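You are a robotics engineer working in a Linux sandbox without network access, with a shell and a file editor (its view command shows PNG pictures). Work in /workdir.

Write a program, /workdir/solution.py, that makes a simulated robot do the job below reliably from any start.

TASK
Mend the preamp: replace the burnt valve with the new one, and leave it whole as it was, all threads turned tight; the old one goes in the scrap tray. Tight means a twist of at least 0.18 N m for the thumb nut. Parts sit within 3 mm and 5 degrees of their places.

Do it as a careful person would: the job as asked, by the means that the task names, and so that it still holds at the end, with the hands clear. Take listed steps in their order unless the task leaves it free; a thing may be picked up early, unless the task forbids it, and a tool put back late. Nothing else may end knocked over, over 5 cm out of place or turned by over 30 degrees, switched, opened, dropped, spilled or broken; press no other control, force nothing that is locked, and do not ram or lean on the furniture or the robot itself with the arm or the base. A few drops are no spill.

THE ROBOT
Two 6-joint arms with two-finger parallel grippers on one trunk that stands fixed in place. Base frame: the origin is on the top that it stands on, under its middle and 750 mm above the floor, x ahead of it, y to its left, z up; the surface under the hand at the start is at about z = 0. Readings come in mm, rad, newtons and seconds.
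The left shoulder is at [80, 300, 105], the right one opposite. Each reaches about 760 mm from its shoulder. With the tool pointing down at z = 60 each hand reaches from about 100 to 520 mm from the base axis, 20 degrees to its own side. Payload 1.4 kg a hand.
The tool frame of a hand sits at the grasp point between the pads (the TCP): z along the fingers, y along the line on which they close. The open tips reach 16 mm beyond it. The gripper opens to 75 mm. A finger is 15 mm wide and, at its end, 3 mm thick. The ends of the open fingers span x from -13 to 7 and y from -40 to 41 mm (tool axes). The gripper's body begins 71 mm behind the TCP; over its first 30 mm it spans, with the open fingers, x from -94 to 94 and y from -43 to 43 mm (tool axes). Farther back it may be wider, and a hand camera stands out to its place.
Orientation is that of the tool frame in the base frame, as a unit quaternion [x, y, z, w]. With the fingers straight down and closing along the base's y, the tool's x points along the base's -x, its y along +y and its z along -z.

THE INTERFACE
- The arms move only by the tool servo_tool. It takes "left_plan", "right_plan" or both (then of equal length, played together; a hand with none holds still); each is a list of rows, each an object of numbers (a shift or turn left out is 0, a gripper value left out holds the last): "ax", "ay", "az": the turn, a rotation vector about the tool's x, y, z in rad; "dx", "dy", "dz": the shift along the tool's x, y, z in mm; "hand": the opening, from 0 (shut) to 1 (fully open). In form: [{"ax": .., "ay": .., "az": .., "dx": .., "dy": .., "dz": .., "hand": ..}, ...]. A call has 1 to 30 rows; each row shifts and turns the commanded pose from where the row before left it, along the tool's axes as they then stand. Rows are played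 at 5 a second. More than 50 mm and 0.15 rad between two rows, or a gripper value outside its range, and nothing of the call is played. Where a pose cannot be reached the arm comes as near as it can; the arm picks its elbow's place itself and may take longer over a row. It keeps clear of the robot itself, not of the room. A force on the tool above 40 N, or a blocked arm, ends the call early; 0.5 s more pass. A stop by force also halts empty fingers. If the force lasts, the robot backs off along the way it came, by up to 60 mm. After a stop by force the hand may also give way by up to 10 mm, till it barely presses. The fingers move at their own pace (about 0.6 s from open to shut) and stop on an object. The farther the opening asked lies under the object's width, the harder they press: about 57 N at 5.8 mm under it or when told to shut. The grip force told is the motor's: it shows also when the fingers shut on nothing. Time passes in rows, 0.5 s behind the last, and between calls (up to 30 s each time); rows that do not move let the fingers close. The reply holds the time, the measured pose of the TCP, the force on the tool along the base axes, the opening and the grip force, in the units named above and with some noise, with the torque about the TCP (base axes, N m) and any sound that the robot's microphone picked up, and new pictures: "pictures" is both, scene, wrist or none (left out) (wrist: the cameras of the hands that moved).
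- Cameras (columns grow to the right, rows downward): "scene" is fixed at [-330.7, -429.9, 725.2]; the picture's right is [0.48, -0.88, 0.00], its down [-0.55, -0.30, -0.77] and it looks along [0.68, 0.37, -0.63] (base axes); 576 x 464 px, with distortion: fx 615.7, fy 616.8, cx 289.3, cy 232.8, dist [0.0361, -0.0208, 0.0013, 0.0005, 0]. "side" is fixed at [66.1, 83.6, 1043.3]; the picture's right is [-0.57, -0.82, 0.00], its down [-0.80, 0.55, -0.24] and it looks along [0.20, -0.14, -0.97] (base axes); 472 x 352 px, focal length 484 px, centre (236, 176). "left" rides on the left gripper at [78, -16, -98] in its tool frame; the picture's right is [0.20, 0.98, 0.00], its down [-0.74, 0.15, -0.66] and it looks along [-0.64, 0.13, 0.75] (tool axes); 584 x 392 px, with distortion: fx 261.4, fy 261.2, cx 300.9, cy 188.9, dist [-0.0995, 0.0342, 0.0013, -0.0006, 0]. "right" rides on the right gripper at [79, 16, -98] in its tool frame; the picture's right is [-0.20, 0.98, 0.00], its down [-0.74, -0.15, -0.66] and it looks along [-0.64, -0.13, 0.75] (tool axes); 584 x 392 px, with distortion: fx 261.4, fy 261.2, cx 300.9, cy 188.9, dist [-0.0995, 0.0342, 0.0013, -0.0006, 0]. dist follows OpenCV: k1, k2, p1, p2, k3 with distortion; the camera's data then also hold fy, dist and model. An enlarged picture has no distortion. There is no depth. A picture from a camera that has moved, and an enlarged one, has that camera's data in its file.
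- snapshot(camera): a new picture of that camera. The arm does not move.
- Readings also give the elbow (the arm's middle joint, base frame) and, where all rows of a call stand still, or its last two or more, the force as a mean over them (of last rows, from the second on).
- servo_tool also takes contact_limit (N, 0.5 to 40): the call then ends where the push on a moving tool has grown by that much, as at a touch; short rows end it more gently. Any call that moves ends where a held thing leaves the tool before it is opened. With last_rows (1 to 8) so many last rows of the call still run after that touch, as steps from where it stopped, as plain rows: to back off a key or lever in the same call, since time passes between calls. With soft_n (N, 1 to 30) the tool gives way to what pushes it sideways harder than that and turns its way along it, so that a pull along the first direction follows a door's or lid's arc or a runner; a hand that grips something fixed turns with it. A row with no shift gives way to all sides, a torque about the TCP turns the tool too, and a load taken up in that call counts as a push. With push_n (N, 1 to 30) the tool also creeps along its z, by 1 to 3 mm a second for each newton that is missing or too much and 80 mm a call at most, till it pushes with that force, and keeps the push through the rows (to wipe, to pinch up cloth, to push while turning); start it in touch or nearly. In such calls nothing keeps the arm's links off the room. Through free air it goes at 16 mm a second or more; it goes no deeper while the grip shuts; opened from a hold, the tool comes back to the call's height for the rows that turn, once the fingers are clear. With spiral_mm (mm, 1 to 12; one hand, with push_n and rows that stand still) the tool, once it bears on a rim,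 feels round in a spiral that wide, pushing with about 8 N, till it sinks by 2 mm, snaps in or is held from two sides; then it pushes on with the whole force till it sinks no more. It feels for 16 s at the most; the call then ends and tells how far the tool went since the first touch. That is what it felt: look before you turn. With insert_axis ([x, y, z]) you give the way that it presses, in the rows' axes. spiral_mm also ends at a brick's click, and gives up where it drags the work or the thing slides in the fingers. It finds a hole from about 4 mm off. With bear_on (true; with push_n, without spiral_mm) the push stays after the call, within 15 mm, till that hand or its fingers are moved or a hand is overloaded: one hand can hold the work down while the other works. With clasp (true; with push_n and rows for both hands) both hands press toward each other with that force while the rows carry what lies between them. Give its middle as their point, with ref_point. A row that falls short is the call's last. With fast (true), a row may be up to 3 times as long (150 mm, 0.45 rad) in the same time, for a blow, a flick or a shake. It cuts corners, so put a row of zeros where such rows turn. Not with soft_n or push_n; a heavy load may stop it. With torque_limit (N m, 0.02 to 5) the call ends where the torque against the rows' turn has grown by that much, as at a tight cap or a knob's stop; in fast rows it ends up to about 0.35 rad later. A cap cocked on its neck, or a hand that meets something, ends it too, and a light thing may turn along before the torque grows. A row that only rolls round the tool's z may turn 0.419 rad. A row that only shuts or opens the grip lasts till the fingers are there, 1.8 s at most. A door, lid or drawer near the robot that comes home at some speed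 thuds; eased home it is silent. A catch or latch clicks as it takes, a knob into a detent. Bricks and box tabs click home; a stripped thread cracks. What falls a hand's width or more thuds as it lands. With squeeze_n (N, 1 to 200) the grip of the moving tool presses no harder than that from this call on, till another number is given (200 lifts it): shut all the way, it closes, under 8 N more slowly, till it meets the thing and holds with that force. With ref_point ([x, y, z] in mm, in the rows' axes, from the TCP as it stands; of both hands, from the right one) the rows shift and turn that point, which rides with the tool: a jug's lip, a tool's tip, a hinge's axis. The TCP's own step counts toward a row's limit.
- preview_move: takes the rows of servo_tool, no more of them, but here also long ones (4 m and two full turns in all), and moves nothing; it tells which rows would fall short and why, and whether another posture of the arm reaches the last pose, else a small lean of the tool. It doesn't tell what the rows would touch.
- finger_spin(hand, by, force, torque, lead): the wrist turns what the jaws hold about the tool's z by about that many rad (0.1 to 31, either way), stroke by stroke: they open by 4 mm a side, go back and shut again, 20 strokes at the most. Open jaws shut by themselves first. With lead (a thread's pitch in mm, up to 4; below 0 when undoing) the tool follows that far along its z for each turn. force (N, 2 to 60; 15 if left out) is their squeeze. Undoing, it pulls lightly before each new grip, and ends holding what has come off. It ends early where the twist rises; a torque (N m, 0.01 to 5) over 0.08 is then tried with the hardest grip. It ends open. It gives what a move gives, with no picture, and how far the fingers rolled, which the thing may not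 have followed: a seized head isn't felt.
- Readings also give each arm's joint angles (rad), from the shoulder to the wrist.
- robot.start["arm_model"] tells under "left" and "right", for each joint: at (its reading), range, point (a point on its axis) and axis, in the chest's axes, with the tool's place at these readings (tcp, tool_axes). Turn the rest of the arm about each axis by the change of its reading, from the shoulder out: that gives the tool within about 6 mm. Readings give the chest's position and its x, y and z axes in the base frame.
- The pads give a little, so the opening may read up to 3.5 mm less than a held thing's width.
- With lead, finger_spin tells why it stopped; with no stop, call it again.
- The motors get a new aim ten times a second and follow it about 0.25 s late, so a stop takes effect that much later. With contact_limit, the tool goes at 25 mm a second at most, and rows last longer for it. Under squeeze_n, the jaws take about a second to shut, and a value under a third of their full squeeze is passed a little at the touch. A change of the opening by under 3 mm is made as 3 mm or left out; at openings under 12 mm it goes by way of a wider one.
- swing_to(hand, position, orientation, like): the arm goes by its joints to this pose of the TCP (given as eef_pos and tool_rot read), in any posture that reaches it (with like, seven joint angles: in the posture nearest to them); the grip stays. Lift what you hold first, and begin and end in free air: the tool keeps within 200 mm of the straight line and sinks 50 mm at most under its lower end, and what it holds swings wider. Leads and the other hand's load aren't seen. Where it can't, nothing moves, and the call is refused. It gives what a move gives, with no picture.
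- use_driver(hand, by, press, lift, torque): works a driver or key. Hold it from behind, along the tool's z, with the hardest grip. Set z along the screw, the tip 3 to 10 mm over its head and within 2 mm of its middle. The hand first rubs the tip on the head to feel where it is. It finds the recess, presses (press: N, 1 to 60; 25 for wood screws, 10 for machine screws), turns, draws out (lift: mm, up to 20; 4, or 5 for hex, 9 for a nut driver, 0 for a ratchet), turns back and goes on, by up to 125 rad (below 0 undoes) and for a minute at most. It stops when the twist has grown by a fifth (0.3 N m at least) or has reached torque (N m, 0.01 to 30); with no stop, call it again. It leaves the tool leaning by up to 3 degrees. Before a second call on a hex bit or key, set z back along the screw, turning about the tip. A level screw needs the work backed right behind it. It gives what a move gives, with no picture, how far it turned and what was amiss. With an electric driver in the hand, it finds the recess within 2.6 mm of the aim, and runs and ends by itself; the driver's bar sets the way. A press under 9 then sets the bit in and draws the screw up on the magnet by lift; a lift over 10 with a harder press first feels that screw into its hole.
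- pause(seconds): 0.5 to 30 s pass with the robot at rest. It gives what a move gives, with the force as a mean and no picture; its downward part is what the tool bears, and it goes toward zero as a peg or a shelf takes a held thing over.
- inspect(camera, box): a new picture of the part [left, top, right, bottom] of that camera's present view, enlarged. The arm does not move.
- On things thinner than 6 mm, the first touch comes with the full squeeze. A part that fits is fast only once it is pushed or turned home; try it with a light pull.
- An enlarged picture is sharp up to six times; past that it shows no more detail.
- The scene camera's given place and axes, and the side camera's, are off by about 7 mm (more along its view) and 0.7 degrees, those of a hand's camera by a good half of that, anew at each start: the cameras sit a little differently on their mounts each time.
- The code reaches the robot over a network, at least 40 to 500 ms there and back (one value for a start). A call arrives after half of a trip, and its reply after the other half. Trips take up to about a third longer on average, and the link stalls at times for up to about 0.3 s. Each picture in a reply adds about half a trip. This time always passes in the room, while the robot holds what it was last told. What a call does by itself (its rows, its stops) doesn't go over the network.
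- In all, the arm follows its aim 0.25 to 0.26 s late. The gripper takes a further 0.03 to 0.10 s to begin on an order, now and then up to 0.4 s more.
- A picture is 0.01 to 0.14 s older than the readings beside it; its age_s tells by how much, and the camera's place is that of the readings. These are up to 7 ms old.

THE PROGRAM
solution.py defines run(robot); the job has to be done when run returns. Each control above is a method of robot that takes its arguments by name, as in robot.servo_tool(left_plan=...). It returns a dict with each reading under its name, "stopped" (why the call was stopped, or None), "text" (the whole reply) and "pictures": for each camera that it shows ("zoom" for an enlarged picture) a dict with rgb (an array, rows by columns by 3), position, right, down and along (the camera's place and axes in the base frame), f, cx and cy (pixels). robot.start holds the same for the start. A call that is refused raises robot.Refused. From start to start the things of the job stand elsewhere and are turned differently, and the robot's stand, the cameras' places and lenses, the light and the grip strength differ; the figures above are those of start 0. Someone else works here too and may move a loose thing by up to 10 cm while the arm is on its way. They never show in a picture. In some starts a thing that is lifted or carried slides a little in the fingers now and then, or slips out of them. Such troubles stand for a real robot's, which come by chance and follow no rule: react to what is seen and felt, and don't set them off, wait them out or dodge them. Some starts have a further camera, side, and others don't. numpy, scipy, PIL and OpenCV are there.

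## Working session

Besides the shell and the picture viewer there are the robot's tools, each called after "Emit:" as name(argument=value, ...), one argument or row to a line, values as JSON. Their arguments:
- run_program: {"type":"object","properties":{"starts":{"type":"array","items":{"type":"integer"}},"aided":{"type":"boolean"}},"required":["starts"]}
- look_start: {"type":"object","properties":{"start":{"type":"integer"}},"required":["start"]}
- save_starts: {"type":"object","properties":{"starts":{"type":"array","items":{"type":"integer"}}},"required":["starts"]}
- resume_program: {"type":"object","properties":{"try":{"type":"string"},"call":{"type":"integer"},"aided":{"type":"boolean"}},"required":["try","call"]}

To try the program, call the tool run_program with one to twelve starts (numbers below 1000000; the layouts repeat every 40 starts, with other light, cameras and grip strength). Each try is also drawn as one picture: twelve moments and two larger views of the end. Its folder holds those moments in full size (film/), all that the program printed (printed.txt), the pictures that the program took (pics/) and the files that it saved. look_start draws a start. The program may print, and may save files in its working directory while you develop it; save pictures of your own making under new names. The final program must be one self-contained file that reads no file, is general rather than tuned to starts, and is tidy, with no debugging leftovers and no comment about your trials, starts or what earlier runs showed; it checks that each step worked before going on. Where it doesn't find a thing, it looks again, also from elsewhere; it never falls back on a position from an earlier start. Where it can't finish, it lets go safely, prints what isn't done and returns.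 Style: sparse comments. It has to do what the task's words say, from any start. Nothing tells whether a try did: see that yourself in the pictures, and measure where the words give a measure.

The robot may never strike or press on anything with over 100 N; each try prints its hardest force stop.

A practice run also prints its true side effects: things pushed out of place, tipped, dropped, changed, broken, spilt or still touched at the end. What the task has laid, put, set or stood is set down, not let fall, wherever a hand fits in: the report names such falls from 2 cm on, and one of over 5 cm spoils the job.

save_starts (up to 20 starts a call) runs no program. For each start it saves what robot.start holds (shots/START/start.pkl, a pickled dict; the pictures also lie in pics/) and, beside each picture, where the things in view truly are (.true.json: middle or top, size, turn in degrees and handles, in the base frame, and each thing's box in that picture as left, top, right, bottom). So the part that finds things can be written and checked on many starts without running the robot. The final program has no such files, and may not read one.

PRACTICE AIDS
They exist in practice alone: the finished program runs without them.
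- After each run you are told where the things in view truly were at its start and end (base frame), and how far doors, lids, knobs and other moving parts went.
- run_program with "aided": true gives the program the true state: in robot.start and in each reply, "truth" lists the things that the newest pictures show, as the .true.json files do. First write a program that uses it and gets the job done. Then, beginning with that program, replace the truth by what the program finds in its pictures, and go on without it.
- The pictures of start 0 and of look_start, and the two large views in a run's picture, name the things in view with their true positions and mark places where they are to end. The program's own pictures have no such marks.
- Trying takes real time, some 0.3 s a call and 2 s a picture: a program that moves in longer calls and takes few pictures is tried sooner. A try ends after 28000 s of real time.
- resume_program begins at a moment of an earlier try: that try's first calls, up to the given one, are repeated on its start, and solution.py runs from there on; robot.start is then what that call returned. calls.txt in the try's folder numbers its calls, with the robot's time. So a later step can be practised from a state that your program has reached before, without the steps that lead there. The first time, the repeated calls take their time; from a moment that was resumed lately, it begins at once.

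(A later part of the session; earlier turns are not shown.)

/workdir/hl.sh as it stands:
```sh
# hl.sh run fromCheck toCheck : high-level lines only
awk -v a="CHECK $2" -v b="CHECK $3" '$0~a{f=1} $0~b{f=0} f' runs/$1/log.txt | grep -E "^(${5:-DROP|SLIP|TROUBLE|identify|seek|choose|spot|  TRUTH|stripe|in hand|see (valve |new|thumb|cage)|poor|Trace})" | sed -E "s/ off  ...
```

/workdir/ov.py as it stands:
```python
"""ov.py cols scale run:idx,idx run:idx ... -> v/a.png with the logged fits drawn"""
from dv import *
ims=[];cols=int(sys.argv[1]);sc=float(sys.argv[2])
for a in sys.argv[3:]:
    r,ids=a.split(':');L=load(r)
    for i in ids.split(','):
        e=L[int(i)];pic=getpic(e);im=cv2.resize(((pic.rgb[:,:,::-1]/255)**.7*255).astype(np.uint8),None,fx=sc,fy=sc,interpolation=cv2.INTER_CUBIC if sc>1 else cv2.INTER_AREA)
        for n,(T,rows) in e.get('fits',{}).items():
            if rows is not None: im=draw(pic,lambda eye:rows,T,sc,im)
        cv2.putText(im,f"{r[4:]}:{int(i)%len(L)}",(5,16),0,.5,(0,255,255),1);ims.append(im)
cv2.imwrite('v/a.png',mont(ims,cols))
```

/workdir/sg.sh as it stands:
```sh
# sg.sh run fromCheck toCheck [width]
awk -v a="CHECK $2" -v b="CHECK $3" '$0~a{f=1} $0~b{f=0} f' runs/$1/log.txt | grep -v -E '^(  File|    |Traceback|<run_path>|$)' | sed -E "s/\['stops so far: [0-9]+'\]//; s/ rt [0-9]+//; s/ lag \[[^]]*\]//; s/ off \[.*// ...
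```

```bash
cd /workdir && sh sg.sh 031_start250 caged tight1 | head -70
```

```text
CHECK caged call 250
choose 0 [0.]
travel right [150.25 -1.01 59.06] height 169 gap 23
 251 right=12 t 551.1 [150.6 -0.3 59.6] F [0.5 0.5 0.2] T [-0.05 0.03 -0.03] w 43.6 0.2 
miss 1.0
see thumb nut right 71 0.80 52 [151.48 0.65 6.88] 73.43 tool in it [-1.11 0.53 52.68]
 253 right=1 t 553.5 [152.7 -0.2 59.2] F [-1.2 -2.4 -1.1] T [ 0. -0.03 -0.02] w 43.6 0.0 
miss 1.5
 254 right=5 t 555.3 [150.8 1.2 27.8] F [ 0. -0.2 1.3] T [-0.03 -0.02 0.02] w 43.6 0.1 
miss 2.0
see thumb nut right 72 0.94 60 [148.82 0.32 7.52] 73.43 tool in it [ 1.37 -1.69 20.23]
 256 right=12 t 559.0 [150.1 1. 25.6] F [ 0.5 -0.2 0.1] T [-0.03 0.01 0.02] w 43.6 0.0 
settle 1.7
 257 right=12 t 562.2 [149.4 1.1 27.1] F [0.5 1.2 0.2] T [-0.03 0. 0.01] w 43.6 0.0 
settle 1.1
 258 right=1 squee=200 t 563.4 [149.4 1. 26.8] F [-0.8 -0.2 -0.2] T [-0.02 -0.01 -0.03] w 25.6 50.5 
in hand thumb nut 73 10 0.98 40 [ 1.2 -0.5 20. ] axis [ 0.78 -0.01]
 260 right=9 t 566.6 [149.1 1.7 59.4] F [ 0.1 -0.5 -1.7] T [ 0. -0.01 -0.04] w 25.6 50.3 
miss 1.3
range [-38.8 161.2] 7.824847361424392e-06
travel right [233.18 -82.21 166. ] height 149 gap 15
 261 right=16 t 570.9 [234.1 -82.5 166.7] F [1. 1.2 0. ] T [ 0.03 0.01 -0.02] w 25.6 50.0 
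miss 1.2
see preamp right 74 0.95 159 [ 263.15 -178.22 0. ] -73.79 tool in it [-101.6 -2.27 163.69]
in hand thumb nut 75 10 0.98 40 [ 1.08 -0.53 20.24] axis [0.73 0.06]
 264 right=1 t 573.4 [232.1 -81.6 164.9] F [ 0.8 -1. -1.2] T [ 0. 0.01 -0.02] w 25.6 49.8 
miss 2.3
 265 right=3 t 575.0 [233.7 -80.5 151.9] F [-0.3 -1. -0.7] T [0. 0.01 0.02] w 25.6 50.1 
miss 1.4
see preamp right 76 0.96 117 [ 265.35 -177.07 -0. ] -73.91 tool in it [-102.06 -1.45 151.28]
in hand thumb nut 77 10 0.93 38 [ 0.91 -0.49 20.47] axis [ 0.97 -0.03]
align [ 0.83 0.45 -2.19] [-0.02 0.13 0.28]
 268 right=1 t 577.3 [237.4 -79.6 154.7] F [-1. -0.5 -2.1] T [-0.01 -0.02 0.06] w 25.6 49.7 
miss 1.5
 269 right=12 t 580.5 [236.3 -78.3 153.6] F [ 1.3 1.1 -0.6] T [ 0.01 0.02 -0.02] w 25.6 50.3 
settle 1.1
 270 right=12 t 583.7 [236.7 -79.2 153.7] F [-0.5 -0.2 -1.1] T [ 0.01 -0.02 -0.04] w 25.6 49.9 
settle 0.3
poor 0.68 116
scan ['0.68/116', '0.68/116', '0.67/115', '0.30/64', '0.67/115']
see preamp right 78 0.68 116 [ 265.35 -177.07 -0. ] -73.91 tool in it [-101.94 -0.41 153.73]
TROUBLE Trouble('the preamp is not where it was')
 272 right=1 t 593.8 [236.7 -79.2 153.7] F [-0.3 -0.2 -0.4] T [0.01 0.01 0.04] w 25.6 50.3 
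 273 right=2 t 595.0 [236.7 -78.6 163.5] F [ 0.3 -0.3 -1.6] T [-0.01 0.02 -0.02] w 25.6 49.5 
 TRUTH [('preamp', [251.0, -191.0, 64.0], -74.0, 0), ('valve cage', [240.0, -152.0, 75.0], -74.0, 0), ('valve', [233.0, -127.0, 73.0], -74.0, 0), ('va
vantage [ 215. -140. 165.] 25.85509739626673 0.5599303273314925
travel right [ 215. -140. 165.] height 164 gap 15
 275 right=22 t 601.6 [ 216. -140.5 170.2] F [0.5 1.3 0. ] T [-0.01 -0.02 0. ] w 25.6 50.1 
miss 5.3
scan ['0.94/368', '0.27/109', '0.46/183', '0.45/182', '0.36/146', '0.36/140']
seek preamp right 79 0.94 368 [ 263.08 -179.41 0. ] -74.38940643561742
range [-38.96 161.04] 7.75372019114512e-06
travel right [235.21 -81.37 166.47] height 170 gap 18
 277 right=22 t 610.4 [234.1 -82.9 169.5] F [ 1.3 0.9 -0.1] T [ 0.01 0.01 -0.01] w 25.6 49.9 
miss 3.6
see preamp right 80 0.91 157 [ 262.03 -177.79 0. ] -73.49 tool in it [-99.1 -1.15 167.32]
in hand thumb nut 81 10 0.98 40 [ 0.8 -0.49 20.68] axis [ 1.05 -0.04]
 280 right=1 t 612.9 [232.4 -81.4 168.3] F [ 0.4 0.7 -0.6] T [-0.02 0.01 0.02] w 25.6 49.7 
miss 1.9
 281 right=4 t 614.5 [232. -80.7 156. ] F [ 0.2 -0.4 0.7] T [-0.04 -0.02 -0.05] w 25.6 49.9 
miss 2.5
see preamp right 82 0.98 167 [ 265.01 -177.32 0. ] -73.61 tool in it [-102.55 -1.98 155.03]
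in hand thumb nut 83 10 0.95 39 [ 0.72 -0.46 20.82] axis [ 1.14 -0.08]
align [1.6 0.15 1.21] [-0.54 0.53 0.11]
 284 right=1 t 616.8 [235.8 -79.8 153.9] F [-1. -1.5 -2.3] T [-0.02 -0.04 -0.05] w 25.6 50.0 
miss 0.2
 285 right=12 t 620.0 [236.6 -78.4 155.2] F [0.5 1.4 0.9] T [-0.04 -0.01 -0.03] w 25.6 49.6 
settle 2.1
 286 right=12 t 623.2 [236.7 -80.3 152.9] F [ 0.1 0. -1.7] T [-0.02 0.02 -0.03] w 25.6 49.9 
settle 1.4
```

```bash
cd /workdir && python3 ov.py 2 1.3 031_start250:74,76,78,82 && cat src/v1.py
```

```text
"""Mend the preamp: nuts off, cage off, burnt valve to the tray, new valve in, cage on, nuts tight.

Things are located by fitting their outlines to the hand cameras' pictures. Poses are 4 x 4 matrices in mm.
"""
from contextlib import suppress

import cv2
import numpy as np
from scipy.ndimage import gaussian_filter1d
from scipy.optimize import least_squares
from scipy.spatial.transform import Rotation

rad = np.radians
X, Y, Z = np.eye(3)


# ---------------------------------------------------------------- poses

def pose(p=(0, 0, 0), turn=(0, 0, 0)):
    T = np.eye(4)
    T[:3, :3] = cv2.Rodrigues(np.array(turn, float))[0]
    T[:3, 3] = p
    return T


def inv(T):
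    out = np.eye(4)
    out[:3, :3] = T[:3, :3].T
    out[:3, 3] = -T[:3, :3].T @ T[:3, 3]
    return out


def apply(T, P):
    return np.asarray(P, float) @ T[:3, :3].T + T[:3, 3]


def turn_of(T):
    return Rotation.from_matrix(T[:3, :3]).as_rotvec()


def yaw_of(T):
    return np.arctan2(T[1, 0], T[0, 0])


def wrap(a, period=2 * np.pi):
    return (a + period / 2) % period - period / 2


def unit(v):
    return v / np.maximum(np.linalg.norm(v, axis=-1, keepdims=True), 1e-9)


def norm(v):
    return float(np.linalg.norm(v))


def frame(axes, p):
    T = np.eye(4)
    T[:3, :3] = Rotation.from_matrix(np.column_stack(axes)).as_matrix()
    T[:3, 3] = p
    return T


# ---------------------------------------------------------------- pictures

class Picture:
    def __init__(self, data):
        self.rgb = data['rgb'].astype(np.float32)
        self.size = np.array(self.rgb.shape[1::-1])
        self.f = np.array([data['f'], data.get('fy', data['f'])])
        self.c = np.array([data['cx'], data['cy']]) - 0.5
        self.dist = np.array(data.get('dist', np.zeros(5)), float)
        self.stated = frame([data['right'], data['down'], data['along']], data['position'])  #D
        self.hidden = np.zeros(self.rgb.shape[:2], np.uint8)

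    def project(self, P):
        z = np.maximum(P[..., 2], 1.0)
        x, y = np.clip(P[..., 0] / z, -3, 3), np.clip(P[..., 1] / z, -3, 3)
        k1, k2, p1, p2 = self.dist[:4]
        r = x * x + y * y
        k = 1 + k1 * r + k2 * r * r
        u = x * k + 2 * p1 * x * y + p2 * (r + 2 * x * x)
        v = y * k + p1 * (r + 2 * y * y) + 2 * p2 * x * y
        return np.stack([u, v], -1) * self.f + self.c

    def rays(self, uv):
        K = np.array([[self.f[0], 0, self.c[0]], [0, self.f[1], self.c[1]], [0, 0, 1]])
        xy = cv2.undistortPoints(np.array(uv, float).reshape(-1, 1, 2), K, self.dist).reshape(-1, 2)
        return np.column_stack([xy, np.ones(len(xy))])

    def shows(self, uv, border=2):
        inside = ((uv >= border) & (uv <= self.size - 1 - border)).all(-1)
        ij = np.clip(np.rint(uv), 0, self.size - 1).astype(int)
        return inside & (self.hidden[ij[..., 1], ij[..., 0]] == 0)

    def sample(self, uv, image=None):
        image = self.rgb if image is None else image
        flat = uv.reshape(-1, 2).astype(np.float32)
        padded = np.pad(flat, ((0, -len(flat) % 256 or 256), (0, 0))).reshape(-1, 256, 2)
        out = cv2.remap(image, padded, None, cv2.INTER_LINEAR, borderMode=cv2.BORDER_REPLICATE)
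        return out.reshape(-1, *image.shape[2:])[:len(flat)].reshape(*uv.shape[:-1], *image.shape[2:])

    def hide(self, P, margin=3):
        hull = cv2.convexHull(np.rint(self.project(P)).astype(np.int32))
        cv2.fillConvexPoly(self.hidden, hull, 1)
        cv2.polylines(self.hidden, [hull], True, 1, 2 * margin)


# ---------------------------------------------------------------- outlines
# An outline is an array with a row for each edge point: the point, the edge's direction,
# a point on its inner side, and the colour by which that side exceeds the other (zero: any).

ANY = (0, 0, 0)
DARK = (-0.4, -0.4, -0.2)
LIGHT = (0.7, 0.2, 0.1)
BRASS = (0.85, 0, -1.0)
WOOD = (0.9, 0.1, -0.6)
RED = (0.9, -0.9, 0)


def edge(P, D, inner, colour):
    return np.hstack(np.broadcast_arrays(P, D, np.array(inner, float), np.array(colour, float)))


def line(a, b, inner, colour, step=4.0, n=None):
    a, b = np.array(a, float), np.array(b, float)
    n = n or max(2, int(norm(b - a) / step))
    return edge(a + (b - a) * ((np.arange(n) + 0.5) / n)[:, None], unit(b - a), inner, colour)


class Box:
    def __init__(self, low, high, colour, r=0.0, creases=False, brim=False, foot=True):
        self.low, self.high = np.array(low, float), np.array(high, float)
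        self.colour, self.r, self.creases, self.brim, self.foot = colour, r, creases, brim, foot

    def outline(self, eye):
        mid, half = (self.low + self.high) / 2, (self.high - self.low) / 2 - self.r
        parts = []
        for k in range(3):
            i, j = (k + 1) % 3, (k + 2) % 3
            for si, sj in ((1, 1), (1, -1), (-1, 1), (-1, -1)):
                ni, nj, along = si * np.eye(3)[i], sj * np.eye(3)[j], np.eye(3)[k]
                if not self.foot and (ni + nj)[2] < 0:
                    continue
                core = mid + ni * half[i] + nj * half[j]
                a, b = (eye - core) @ ni, (eye - core) @ nj
                both = min(a, b) > max(self.r, 0.12 * max(a, b))
                if (a > self.r) != (b > self.r):
                    side, inner, colour = ni * abs(b) + nj * abs(a), mid, self.colour
                elif both and self.creases:
                    side, inner, colour = ni + nj, mid, ANY
                elif both and self.brim and (ni + nj)[2] > 0:
                    side, inner, colour = ni + nj - 0.65 * Z, mid + Z * (half[2] + self.r), LIGHT
                else:
                    continue
                core, reach = core + self.r * unit(side), along * (half[k] - 1)
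                parts.append(line(core - reach, core + reach, inner, colour))
        return np.vstack(parts) if parts else np.zeros((0, 12))

    def span(self, P, V):
        V = np.where(np.abs(V) < 1e-9, 1e-9, V)
        a, b = (self.low + 0.2 - P) / V, (self.high - 0.2 - P) / V
        return np.minimum(a, b).max(-1), np.maximum(a, b).min(-1)

    def gap(self, P):
        out = np.maximum(self.low - P, P - self.high)
        return np.linalg.norm(np.maximum(out, 0), axis=-1) + np.minimum(out.max(-1), 0)

    def points(self):
        sides = [np.linspace(a, b, int((b - a) / 30) + 2) for a, b in zip(self.low, self.high)]
        return np.stack(np.meshgrid(*sides), -1).reshape(-1, 3)


class Cylinder:
    def __init__(self, x, y, r, z0, z1, colour, top=True, foot=True, sides=True):
        self.at, self.r, self.z0, self.z1 = np.array([x, y, 0.0]), r, z0, z1
        self.colour, self.top, self.foot, self.sides = colour, top, foot, sides

    def outline(self, eye):
        to_eye = (eye - self.at)[:2]
        facing = np.arctan2(to_eye[1], to_eye[0])
        limb = np.arccos(min(1.0, self.r / max(norm(to_eye), 1e-6)))
        mid = self.at + Z * (self.z0 + self.z1) / 2
        a = np.linspace(-np.pi, np.pi, max(12, int(self.r * 3)), endpoint=False)
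        out = np.column_stack([np.cos(a), np.sin(a), 0 * a])
        ring, tangent = self.at + self.r * out, np.cross(Z, out)
        near = np.abs(wrap(a - facing)) < limb
        parts = [np.zeros((0, 12))]
        for z, wanted, seen in ((self.z1, self.top, eye[2] > self.z1), (self.z0, self.foot, eye[2] < self.z0)):
            if wanted:
                rim = near != seen
                parts.append(edge(ring[rim] + Z * z, tangent[rim], mid, self.colour))
                if seen:
                    parts.append(edge(ring[near] + Z * z, tangent[near], mid, ANY))
        if self.sides and limb > 0.5:
            for b in (facing - limb, facing + limb):
                p = self.at + self.r * np.array([np.cos(b), np.sin(b), 0])
                parts.append(line(p + Z * self.z0, p + Z * self.z1, mid, self.colour, 2.5))
        return np.vstack(parts)

    def span(self, P, V):
        p, v = (P - self.at)[..., :2], V[..., :2]
        a = np.maximum((v * v).sum(-1), 1e-12)
        b = (p * v).sum(-1) / a
        disc = b * b - ((p * p).sum(-1) - (self.r - 0.2) ** 2) / a
        root = np.sqrt(np.maximum(disc, 0))
        vz = np.where(np.abs(V[..., 2]) < 1e-9, 1e-9, V[..., 2])
        lo, hi = (self.z0 + 0.2 - P[..., 2]) / vz, (self.z1 - 0.2 - P[..., 2]) / vz
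        return np.maximum(-b - root, np.minimum(lo, hi)), np.minimum(-b + root, np.maximum(lo, hi))

    def gap(self, P):
        out = np.stack([np.linalg.norm((P - self.at)[..., :2], axis=-1) - self.r,
                        np.maximum(self.z0 - P[..., 2], P[..., 2] - self.z1)], -1)
        return np.linalg.norm(np.maximum(out, 0), axis=-1) + np.minimum(out.max(-1), 0)

    def points(self):
        return np.array([self.at + (self.r * np.cos(a), self.r * np.sin(a), z)
                         for a in np.arange(12) * np.pi / 6 for z in (self.z0, self.z1)])


class Dome:
    """The upper half of a ball round the point at height z."""

    def __init__(self, z, r, colour):
        self.at, self.r, self.colour = Z * z, r, colour

    def outline(self, eye):
        sight, near = unit(eye - self.at), self.r / norm(eye - self.at)
        across = unit(np.cross(sight, Z + 1e-6 * X))
        a = np.linspace(-np.pi, np.pi, int(self.r * 3), endpoint=False)[:, None]
        out = np.cos(a) * across + np.sin(a) * np.cross(sight, across)
        P = self.at + self.r * (near * sight + np.sqrt(max(0, 1 - near ** 2)) * out)
        return edge(P, np.cross(sight, out), self.at, self.colour)[P[:, 2] > self.at[2]]

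    def span(self, P, V):
        return Cylinder(0, 0, 0.8 * self.r, self.at[2], self.at[2] + 0.6 * self.r, ANY).span(P, V)


class Placed:
    def __init__(self, solid, T):
        self.solid, self.T, self.back = solid, T, inv(T)

    def outline(self, eye):
        rows = self.solid.outline(apply(self.back, eye))
        return np.hstack([apply(self.T, rows[:, :3]), rows[:, 3:6] @ self.back[:3, :3],
                          apply(self.T, rows[:, 6:9]), rows[:, 9:]])

    def span(self, P, V):
        return self.solid.span(apply(self.back, P), V @ self.T[:3, :3])

    def gap(self, P):
        return self.solid.gap(apply(self.back, P))


def clearance(P, solids):
    return np.min([solid.gap(P).min(-1) for solid in solids], axis=0)


def blocked(P, eye, solids):
    V = eye - P
    out = np.zeros(P.shape[:-1], bool)
    for solid in solids:
        enter, leave = solid.span(P, V)
        out |= (enter < leave) & (leave > 0.004) & (enter < 1)
    return out


def shape(solids, screens=()):
    """The outline of these solids as a function of the eye's place."""
    def outline(eye):
        parts = []
        for solid in solids:
            rows = solid.outline(eye)
            others = [s for s in list(solids) + list(screens) if s is not solid]
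            parts.append(rows[~blocked(rows[:, :3], eye, others)])
        return np.vstack(parts)
    return outline


def drawn(pic, rows, T):
    """The pixels of an outline's points and its outward normals there."""
    P = apply(T, rows[:, :3])
    uv = pic.project(P)
    along = unit(pic.project(P + 0.5 * rows[:, 3:6] @ T[:3, :3].T) - uv)
    normal = along[:, ::-1] * (1, -1)
    inward = pic.project(P + 0.5 * unit(apply(T, rows[:, 6:9]) - P)) - uv
    return uv, normal * -np.sign((inward * normal).sum(1) + 1e-12)[:, None]


def in_picture(pic, rows, T):
    uv, normal = drawn(pic, rows, T)
    keep = (apply(T, rows[:, :3])[:, 2] > 15) & pic.shows(uv)
    return rows[keep], uv[keep], normal[keep]


def response(slope, colour):
    signed = -(slope * colour).sum(-1)
    return np.where((colour != 0).any(-1), signed, np.linalg.norm(slope, axis=-1) * 0.58)


def seek_edges(pic, rows, uv, normal, reach):
    """For each edge point, how far along its normal the picture has that edge, and how clearly."""
    s = np.arange(-reach - 3, reach + 3.01, 0.5)
    across = normal[:, ::-1] * (1, -1)
    grid = uv[:, None] + normal[:, None] * s[:, None]
    profile = sum(pic.sample(grid + k * across[:, None]) for k in (-1.2, 0, 1.2)) / 3
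    slope = 2 * gaussian_filter1d(profile, 1.6, axis=1, order=1)
    strength = response(slope, rows[:, None, 9:])
    peak = (strength >= np.roll(strength, 1, 1)) & (strength > np.roll(strength, -1, 1)) & (np.abs(s) <= reach)
    merit = np.where(peak, np.sqrt(np.maximum(strength, 0)) * np.exp(-0.6 * (s / reach) ** 2), 0)
    k, i = np.clip(merit.argmax(1), 1, len(s) - 2), np.arange(len(uv))
    a, b, c = strength[i, k - 1], strength[i, k], strength[i, k + 1]
    offset = s[k] + 0.25 * np.clip((a - c) / np.minimum(a - 2 * b + c, -1e-6), -1, 1)
    return offset, np.where(merit[i, k] > 0, np.clip((b - 1.5) / 6, 0, 1), 0)


class Fit:
    """A pose, with the number of outline points that lie on edges and their share of those in view."""

    def __init__(self, T, share, count, nearby=None):
        self.T, self.share, self.count, self.nearby = T, share, count, nearby


def fit(pic, outline, T0, mm, deg, pivot=np.eye(4), reaches=(8, 6, 4, 3, 2, 2), start=None):
    """Pose of a thing in the camera's frame. It is expected within mm and deg (in the pivot's frame) of T0."""
    stiff = 1 / np.r_[np.broadcast_to(mm, 3), np.broadcast_to(rad(deg), 3)] ** 2
    base, back = T0 @ pivot, inv(pivot)
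    place = lambda x: base @ pose(x[:3], x[3:]) @ back
    moved = inv(base) @ (T0 if start is None else start) @ pivot
    x = np.r_[moved[:3, 3], turn_of(moved)]
    steps = np.diag([0.05] * 3 + [5e-4] * 3)
    for reach in reaches:
        T = place(x)
        rows, uv, normal = in_picture(pic, outline(inv(T)[:3, 3]), T)
        if len(rows) < 8:
            return Fit(T, 0.0, 0)
        miss, weight = seek_edges(pic, rows, uv, normal, reach)
        J = np.column_stack([((pic.project(apply(place(x + d), rows[:, :3])) - uv) * normal).sum(1) / d.sum()
                             for d in steps])
        dx = np.zeros(6)
        for width in np.geomspace(reach, max(0.4, reach / 5), 6):
            w = weight / (1 + ((miss - J @ dx) / width) ** 2) ** 2
            dx = np.linalg.solve(J.T @ (J * w[:, None]) + np.diag(stiff), J.T @ (w * miss) - stiff * x)
        x = x + dx
    slack = np.maximum(1.0, 0.35 * pic.f[0] / apply(T, rows[:, :3])[:, 2])
    good = (weight > 0.15) & (np.abs(miss - J @ dx) < slack)
    per_pixel = np.linalg.cholesky(np.linalg.inv(J.T @ J / len(J) + 9 * np.diag(stiff)))
    return Fit(place(x), good.mean(), int(good.sum()), lambda pixels: place(x + per_pixel @ pixels))


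def shifted(pic, outline, T, reach, best=3):
    """Turns of the view, up to reach pixels, that lay the outline on the picture's edges."""
    rows, uv, normal = in_picture(pic, outline(inv(T)[:3, 3]), T)
    if len(rows) < 8:
        return [T]
    pick = slice(None, None, len(rows) // 250 + 1)
    rows, uv, normal = rows[pick], uv[pick], normal[pick]
    soft = cv2.GaussianBlur(np.sqrt(pic.rgb), (0, 0), 1.6)
    s = np.arange(-reach, reach + 1, 2.0)
    grid = np.stack(np.meshgrid(s, s), -1)[:, :, None] + uv
    slope = pic.sample(grid + 1.5 * normal, soft) - pic.sample(grid - 1.5 * normal, soft)
    score = (np.clip(response(slope, rows[:, 9:]), -0.5, 1.2) * pic.shows(grid)).mean(-1).astype(np.float32)
    peaks = np.argwhere(score == cv2.dilate(score, np.ones((5, 5))))
    peaks = sorted(peaks, key=lambda ij: -score[tuple(ij)])[:best]
    centre = uv.mean(0)
    out = []
    for i, j in peaks:
        a, b = unit(pic.rays([centre, centre + (s[j], s[i])]))
        out.append(pose(turn=np.cross(a, b)) @ T)
    return out


def match(pic, outline, T0, mm, deg, reach=12, pivot=np.eye(4)):
    """The best fit from several starts; while it is poor, from yet more starts round it."""
    refine = lambda T: fit(pic, outline, T0, mm, deg, pivot, start=T)
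    best = max(map(refine, [T0] + shifted(pic, outline, T0, reach, 2 + reach // 20)), key=lambda f: f.count)
    for pixels in np.random.default_rng(0).normal(0, 4, (40, 6)):
        if best.count and best.share < 0.85:
            best = max(best, refine(best.nearby(pixels)), key=lambda f: f.count)
    return best


def square(n, pitch):
    side = (np.arange(n) - (n - 1) / 2) * pitch
    return np.stack(np.meshgrid(side, side, 0), -1).reshape(-1, 3)


def search(pic, camera, outline, poses, tiles, step=6.0):
    """These poses shifted over a level square, that many tiles of 15 steps wide; the likeliest first."""
    soft = cv2.GaussianBlur(np.sqrt(pic.rgb), (0, 0), 2.7)
    view, shifts, found = inv(camera), square(15, step), []
    for T in (pose(tile) @ T for tile in square(tiles, 15 * step) for T in poses):
        rows = outline(apply(inv(T), camera[:3, 3]))
        rows = rows[::len(rows) // 70 + 1]
        normal = drawn(pic, rows, view @ T)[1] * 4.2
        uv = pic.project(apply(view, apply(T, rows[:, :3]) + shifts[:, None]))
        slope = pic.sample(uv + normal, soft) - pic.sample(uv - normal, soft)
        clear = np.clip(response(slope, rows[:, 9:]) * np.where(rows[:, 9:].any(1), 1, 0.4), -1, 2)
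        shown = pic.shows(uv)
        score = (clear * shown).sum(1) / (0.7 * shown.sum(1) + 0.3 * len(rows) + 1e-6)
        found += [(score[k], pose(shifts[k]) @ T) for k in np.argsort(-score)[:8]]
    return [T for _, T in sorted(found, key=lambda f: -f[0])]


def distinct(poses, count, differ):
    out = []
    for T in poses:
        if all(differ(T, U) for U in out):
            out.append(T)
        if len(out) == count:
            break
    return out
```

View /workdir/v/a.png

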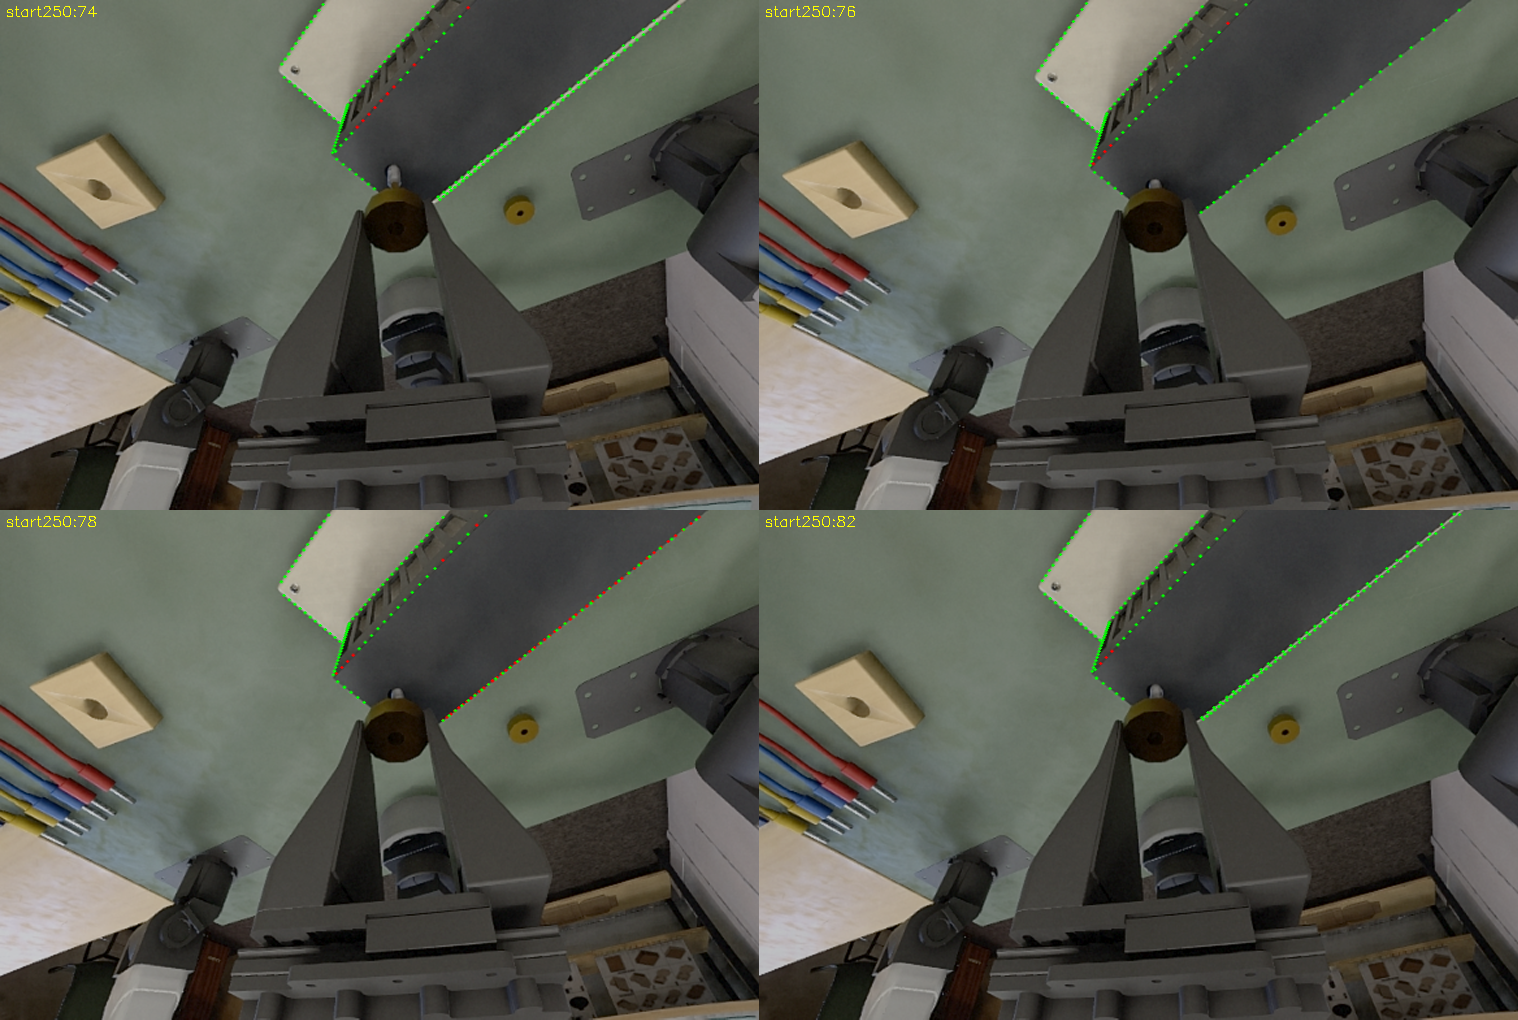

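```bash
cd /workdir && sh hl.sh 031_start263 caged tight0 170 'SLIP|TROUBLE|feel|align|in hand|see preamp|range|pull|nut at|measure|choose|spot' | head -150
```

```text
choose 0 [0.]
in hand thumb nut 73 10 0.90 35 [ 0.72 -0.42 18.45] axis [ 0.76 -0.38]
range [-33.6 166.4] 1.0960906952155576e-05
TROUBLE Trouble('a thing slipped out of the fingers')
SLIP thumb nut [157.63 39.87 133.28]
see preamp right 74 0.99 68 [ 228.73 -139.78 -0. ] -93.60
choose 28 [0.]
in hand thumb nut 78 10 0.95 36 [ 3.76 1.74 -1.65] axis [36.55 0.27]
TROUBLE Trouble('a thing slipped out of the fingers')
SLIP thumb nut [224.02 30.65 43.73]
see preamp right 79 0.83 330 [ 227.88 -142.66 0. ] -93.78
choose 28 [0.]
in hand thumb nut 83 10 0.91 31 [ 5.27 2.32 -1.4 ] axis [36.38 0.79]
spot thumb nut [255. 90.] 153.42319704798413 gap 31.016051963442383
in hand thumb nut 84 10 0.94 32 [ 5.66 2.47 -1.5 ] axis [36.6 0.93]
TROUBLE Trouble('the right arm is stopped on its way')
spot thumb nut [210. 105.] -20.33557640848689 gap 29.81572801075344
in hand thumb nut 85 10 0.97 32 [ 6.1 2.53 -1.79] axis [35.7 0.28]
see preamp right 87 0.99 89 [ 227.24 -139.65 -0. ] -93.82
choose 8 [0.]
TROUBLE Trouble('the right arm is stopped on its way')
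choose 2 [0.]
in hand thumb nut 92 10 0.83 24 [-8.17 -0.26 13.21] axis [-53.96 -0.31]
spot thumb nut [240. 105.] 156.02569854527542 gap 30.961217428037564
in hand thumb nut 93 10 0.90 26 [-8.18 -0.26 13.27] axis [-53.89 -0.28]
see preamp hidden 95
choose 1 [0.]
in hand thumb nut 99 10 0.95 40 [ 1.61 1.26 20.82] axis [-0.15 -0.07]
range [-33.69 166.31] 8.93234366663603e-06
see preamp right 100 0.89 151 [ 226.55 -140.4 -0. ] -93.57
in hand thumb nut 101 10 0.95 39 [ 1.86 -0.48 21.06] axis [ 0.01 -0.24]
see preamp right 102 0.91 150 [ 225.96 -139.42 0. ] -93.09
in hand thumb nut 103 10 0.98 40 [ 1.75 -0.44 21.24] axis [ 0.01 -0.42]
align [-1.14 1.17 0.59] [ 0.43 0.08 -0.19]
see preamp right 104 0.91 143 [ 226.07 -140.24 -0. ] -93.37
in hand thumb nut 105 10 0.98 40 [ 1.65 -0.39 21.39] axis [ 0.16 -0.46]
align [ 0.73 -1.06 0.13] [ 0.05 -0.18 0.22]
see preamp right 106 0.88 138 [ 226.25 -140.27 0. ] -93.50
in hand thumb nut 107 10 0.98 41 [ 1.63 -0.34 21.47] axis [ 0.16 -0.5 ]
align [ 1.04 -0.31 -0.08] [ 0.18 -0.31 0.13]
see preamp right 108 0.89 144 [ 226.33 -140.41 0. ] -93.36
in hand thumb nut 109 10 0.98 41 [ 1.56 -0.31 21.58] axis [ 0.23 -0.42]
align [-0.55 -0.7 -0.02] [-0.04 -0.07 -0.02]
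feel 0 [ 0.51 -1.64 1.98]
feel 2 [-2.56 -0.78 1.84]
feel 3.5 [-1.71 -1.13 1.58]
feel 5 [ 0.67 -0.65 2.29]
see preamp right 110 0.88 143 [ 226.94 -140.78 0. ] -93.45
in hand thumb nut 111 10 0.98 41 [ 1.56 -0.32 21.59] axis [ 0.23 -0.4 ]
align [-0.02 0.78 -0.28] [0.17 0.27 0.19]
see preamp right 112 0.90 147 [ 226.62 -140.67 0. ] -93.48
in hand thumb nut 113 10 0.95 39 [ 1.65 -0.4 21.43] axis [ 0.06 -0.46]
align [-0.37 1.94 0.06] [ 0.33 -0.03 -0.19]
see preamp right 114 0.92 147 [ 226.14 -140.07 -0. ] -93.34
in hand thumb nut 115 10 0.98 40 [ 1.63 -0.35 21.44] axis [ 0.1 -0.53]
align [-0.59 -0.21 0.42] [ 0.03 -0.04 0.08]
feel 0 [-0.33 -0.87 2.3 ]
feel 2 [-2.59 -1.27 2.73]
feel 3.5 [-1.62 -1.08 2.28]
feel 5 [0.38 0.52 1.89]
see preamp right 116 0.88 142 [ 226.46 -140.22 -0. ] -93.39
in hand thumb nut 117 10 0.95 39 [ 1.69 -0.37 21.37] axis [ 0.14 -0.48]
align [-0.14 0.78 -0.76] [ 0.11 -0.06 0.13]
see preamp right 118 0.90 141 [ 225.88 -139.91 -0. ] -93.32
in hand thumb nut 119 10 0.98 41 [ 1.65 -0.36 21.41] axis [ 0.32 -0.21]
align [-0.13 -0.16 0.11] [-0.12 -0.33 -0.17]
feel 0 [ 0.2 -0.9 2.08]
feel 2 [-1.43 0.44 1.76]
feel 3.5 [-1.84 -2.13 2.25]
feel 5 [ 0.38 -0.65 1.66]
see preamp right 120 0.88 144 [ 226.71 -140.66 -0. ] -93.51
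in hand thumb nut 121 10 0.98 41 [ 1.67 -0.36 21.44] axis [ 0.22 -0.16]
align [0.57 0.76 2.14] [0.07 0.26 0.19]
see preamp right 122 0.86 138 [ 226.08 -140.3 0. ] -93.29
in hand thumb nut 123 10 0.98 41 [ 1.7 -0.37 21.36] axis [ 0.29 -0.02]
align [-0.08 -0.59 -0.35] [ 0.03 -0.33 -0.09]
feel 0 [ 0.26 -1.12 1.97]
feel 2 [-1.58 -0.54 1.67]
feel 3.5 [-0.23 -0.52 1.63]
feel 5 [-0.5 -1.21 1.69]
spot thumb nut [150. 45.] 75.36357781541227 gap 29.484408389796425
in hand thumb nut 124 10 0.95 40 [ 1.63 -0.32 21.45] axis [0.55 0.01]
TROUBLE Trouble('the thumb nut does not go in')
choose 0 [0.]
in hand thumb nut 128 10 0.82 31 [-0.49 -0.53 17.38] axis [1.13 0.43]
range [-33.43 166.57] 8.82414204712025e-06
see preamp right 129 0.88 159 [ 226.49 -140.04 0. ] -93.42
in hand thumb nut 130 10 0.95 35 [-0.46 -0.58 17.36] axis [1.33 0.62]
see preamp right 131 0.91 156 [ 226.1 -140.09 -0. ] -93.27
in hand thumb nut 132 10 0.95 36 [-0.38 -0.57 17.24] axis [1.26 0.89]
align [-1.17 -0.23 0.86] [-0.34 -0.06 -0.33]
see preamp right 133 0.91 157 [ 226.07 -140.13 -0. ] -93.25
in hand thumb nut 134 10 0.95 36 [-0.41 -0.58 17.27] axis [1.28 0.97]
align [-0.64 -0.61 -0. ] [-0.17 0.07 -0.12]
see preamp right 135 0.88 151 [ 225.94 -140.22 0. ] -93.27
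in hand thumb nut 136 10 0.92 35 [-0.34 -0.56 17.16] axis [1.28 1.13]
align [0.16 0.19 0.61] [-0.19 0.02 0.02]
feel 0 [ 0.3 -0.69 1.97]
feel 2 [-2.79 -0.91 2. ]
feel 3.5 [-1.02 -0.23 2.23]
feel 5 [ 1.27 -0.99 2.19]
see preamp right 137 0.90 156 [ 226.63 -140.79 0. ] -93.38
in hand thumb nut 138 10 0.92 35 [-0.43 -0.51 17.25] axis [1.33 1.17]
align [ 0.03 -0.95 -0.06] [0.06 0.53 0.01]
see preamp right 139 0.91 157 [ 226.67 -140.84 -0. ] -93.51
in hand thumb nut 140 10 0.92 35 [-0.38 -0.53 17.23] axis [1.19 1.15]
align [ 0.29 1.17 -1.22] [ 0.22 -0.13 0.02]
see preamp right 141 0.88 153 [ 226.63 -140.49 0. ] -93.45
in hand thumb nut 142 10 0.97 37 [-0.35 -0.55 17.17] axis [1.12 1.23]
align [-0.41 0.69 0.13] [-0.01 -0.23 0.07]
see preamp right 143 0.93 159 [ 226.16 -140.26 0. ] -93.30
in hand thumb nut 144 10 0.89 34 [-0.37 -0.54 17.19] axis [1.1 1.22]
align [-0.64 0.05 -0.27] [ 0.04 -0.24 -0.36]
feel 0 [-0.29 -0.53 2.29]
feel 2 [-1.39 -1.28 2.14]
feel 3.5 [-1.03 0.34 2.02]
feel 5 [-1.24 2.26 -5.22]
nut at [-99.97 -1.2 120.91]
pull 0.7366779981878722
range [-33.44 166.56] 8.860114678254263e-06
see preamp right 145 0.97 145 [ 225.64 -140.44 0. ] -93.07
measure thumb nut 145 0.66 42 [-100.09 -0.41 119.46] [ 0.18 0.68 -0. ]
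see preamp right 146 0.96 136 [ 225.83 -141. 0. ] -93.25
measure thumb nut 146 0.69 44 [-100.14 -0.38 118.97] [ 0.22 0.78 -0. ]
see preamp right 147 0.92 134 [ 225.74 -140.69 0. ] -93.22
measure thumb nut 147 0.59 38 [-100.22 -0.39 118.4 ] [ 0.23 0.72 -0. ]
see preamp right 148 0.93 143 [ 225.33 -140.23 -0. ] -93.08
measure thumb nut 148 0.67 43 [-100.07 -0.4 117.91] [ 0.14 0.8 -0. ]
see preamp right 149 0.91 127 [ 225.6 -140.88 -0. ] -93.30
measure thumb nut 149 0.50 32 [-101. 0. 117.36] [0. 0. 0.]
see preamp right 150 0.97 146 [ 226.3 -141.67 0. ] -93.50
measure thumb nut 150 0.55 35 [-101. 0. 116.8] [0. 0. 0.]
see preamp right 151 0.99 149 [ 226.19 -141.32 0. ] -93.24
measure thumb nut 151 0.72 46 [-100.07 -0.4 116.31] [0.05 0.71 0. ]
see preamp right 152 0.97 141 [ 225.78 -141.51 -0. ] -93.25
measure thumb nut 152 0.59 38 [-100.22 -0.33 115.63] [0.11 0.7 0. ]
see preamp right 153 0.98 146 [ 226.17 -141.87 0. ] -93.35
measure thumb nut 153 0.56 36 [-100.3 -0.33 115.02] [ 0.31 0.61 -0. ]
see preamp right 154 0.98 144 [ 226.04 -141.53 0. ] -93.11
measure thumb nut 154 0.69 44 [-100.2 -0.33 114.34] [ 0.19 0.7 -0. ]
see preamp right 155 0.95 137 [ 226.02 -142.67 -0. ] -93.45
measure thumb nut 155 0.69 44 [-100.17 -0.29 113.97] [ 0.21 0.72 -0. ]
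see preamp right 156 0.87 123 [ 226.15 -139.37 -0. ] -93.05
measure thumb nut 156 0.62 40 [-100.3 -0.54 113.26] [0.4 0.56 0. ]
choose 0 [0.]
in hand thumb nut 159 10 0.82 31 [ 0.67 0.35 19.21] axis [ 0.38 -0.11]
range [-49.78 150.22] 5.104270186834937e-06
see preamp right 160 0.90 342 [ 226.6 -141.86 -0. ] -93.54
in hand thumb nut 161 10 0.95 38 [ 0.12 -0.48 19.71] axis [ 0.22 -0.16]
see preamp right 162 0.85 320 [ 225.47 -141.36 0. ] -93.28
```

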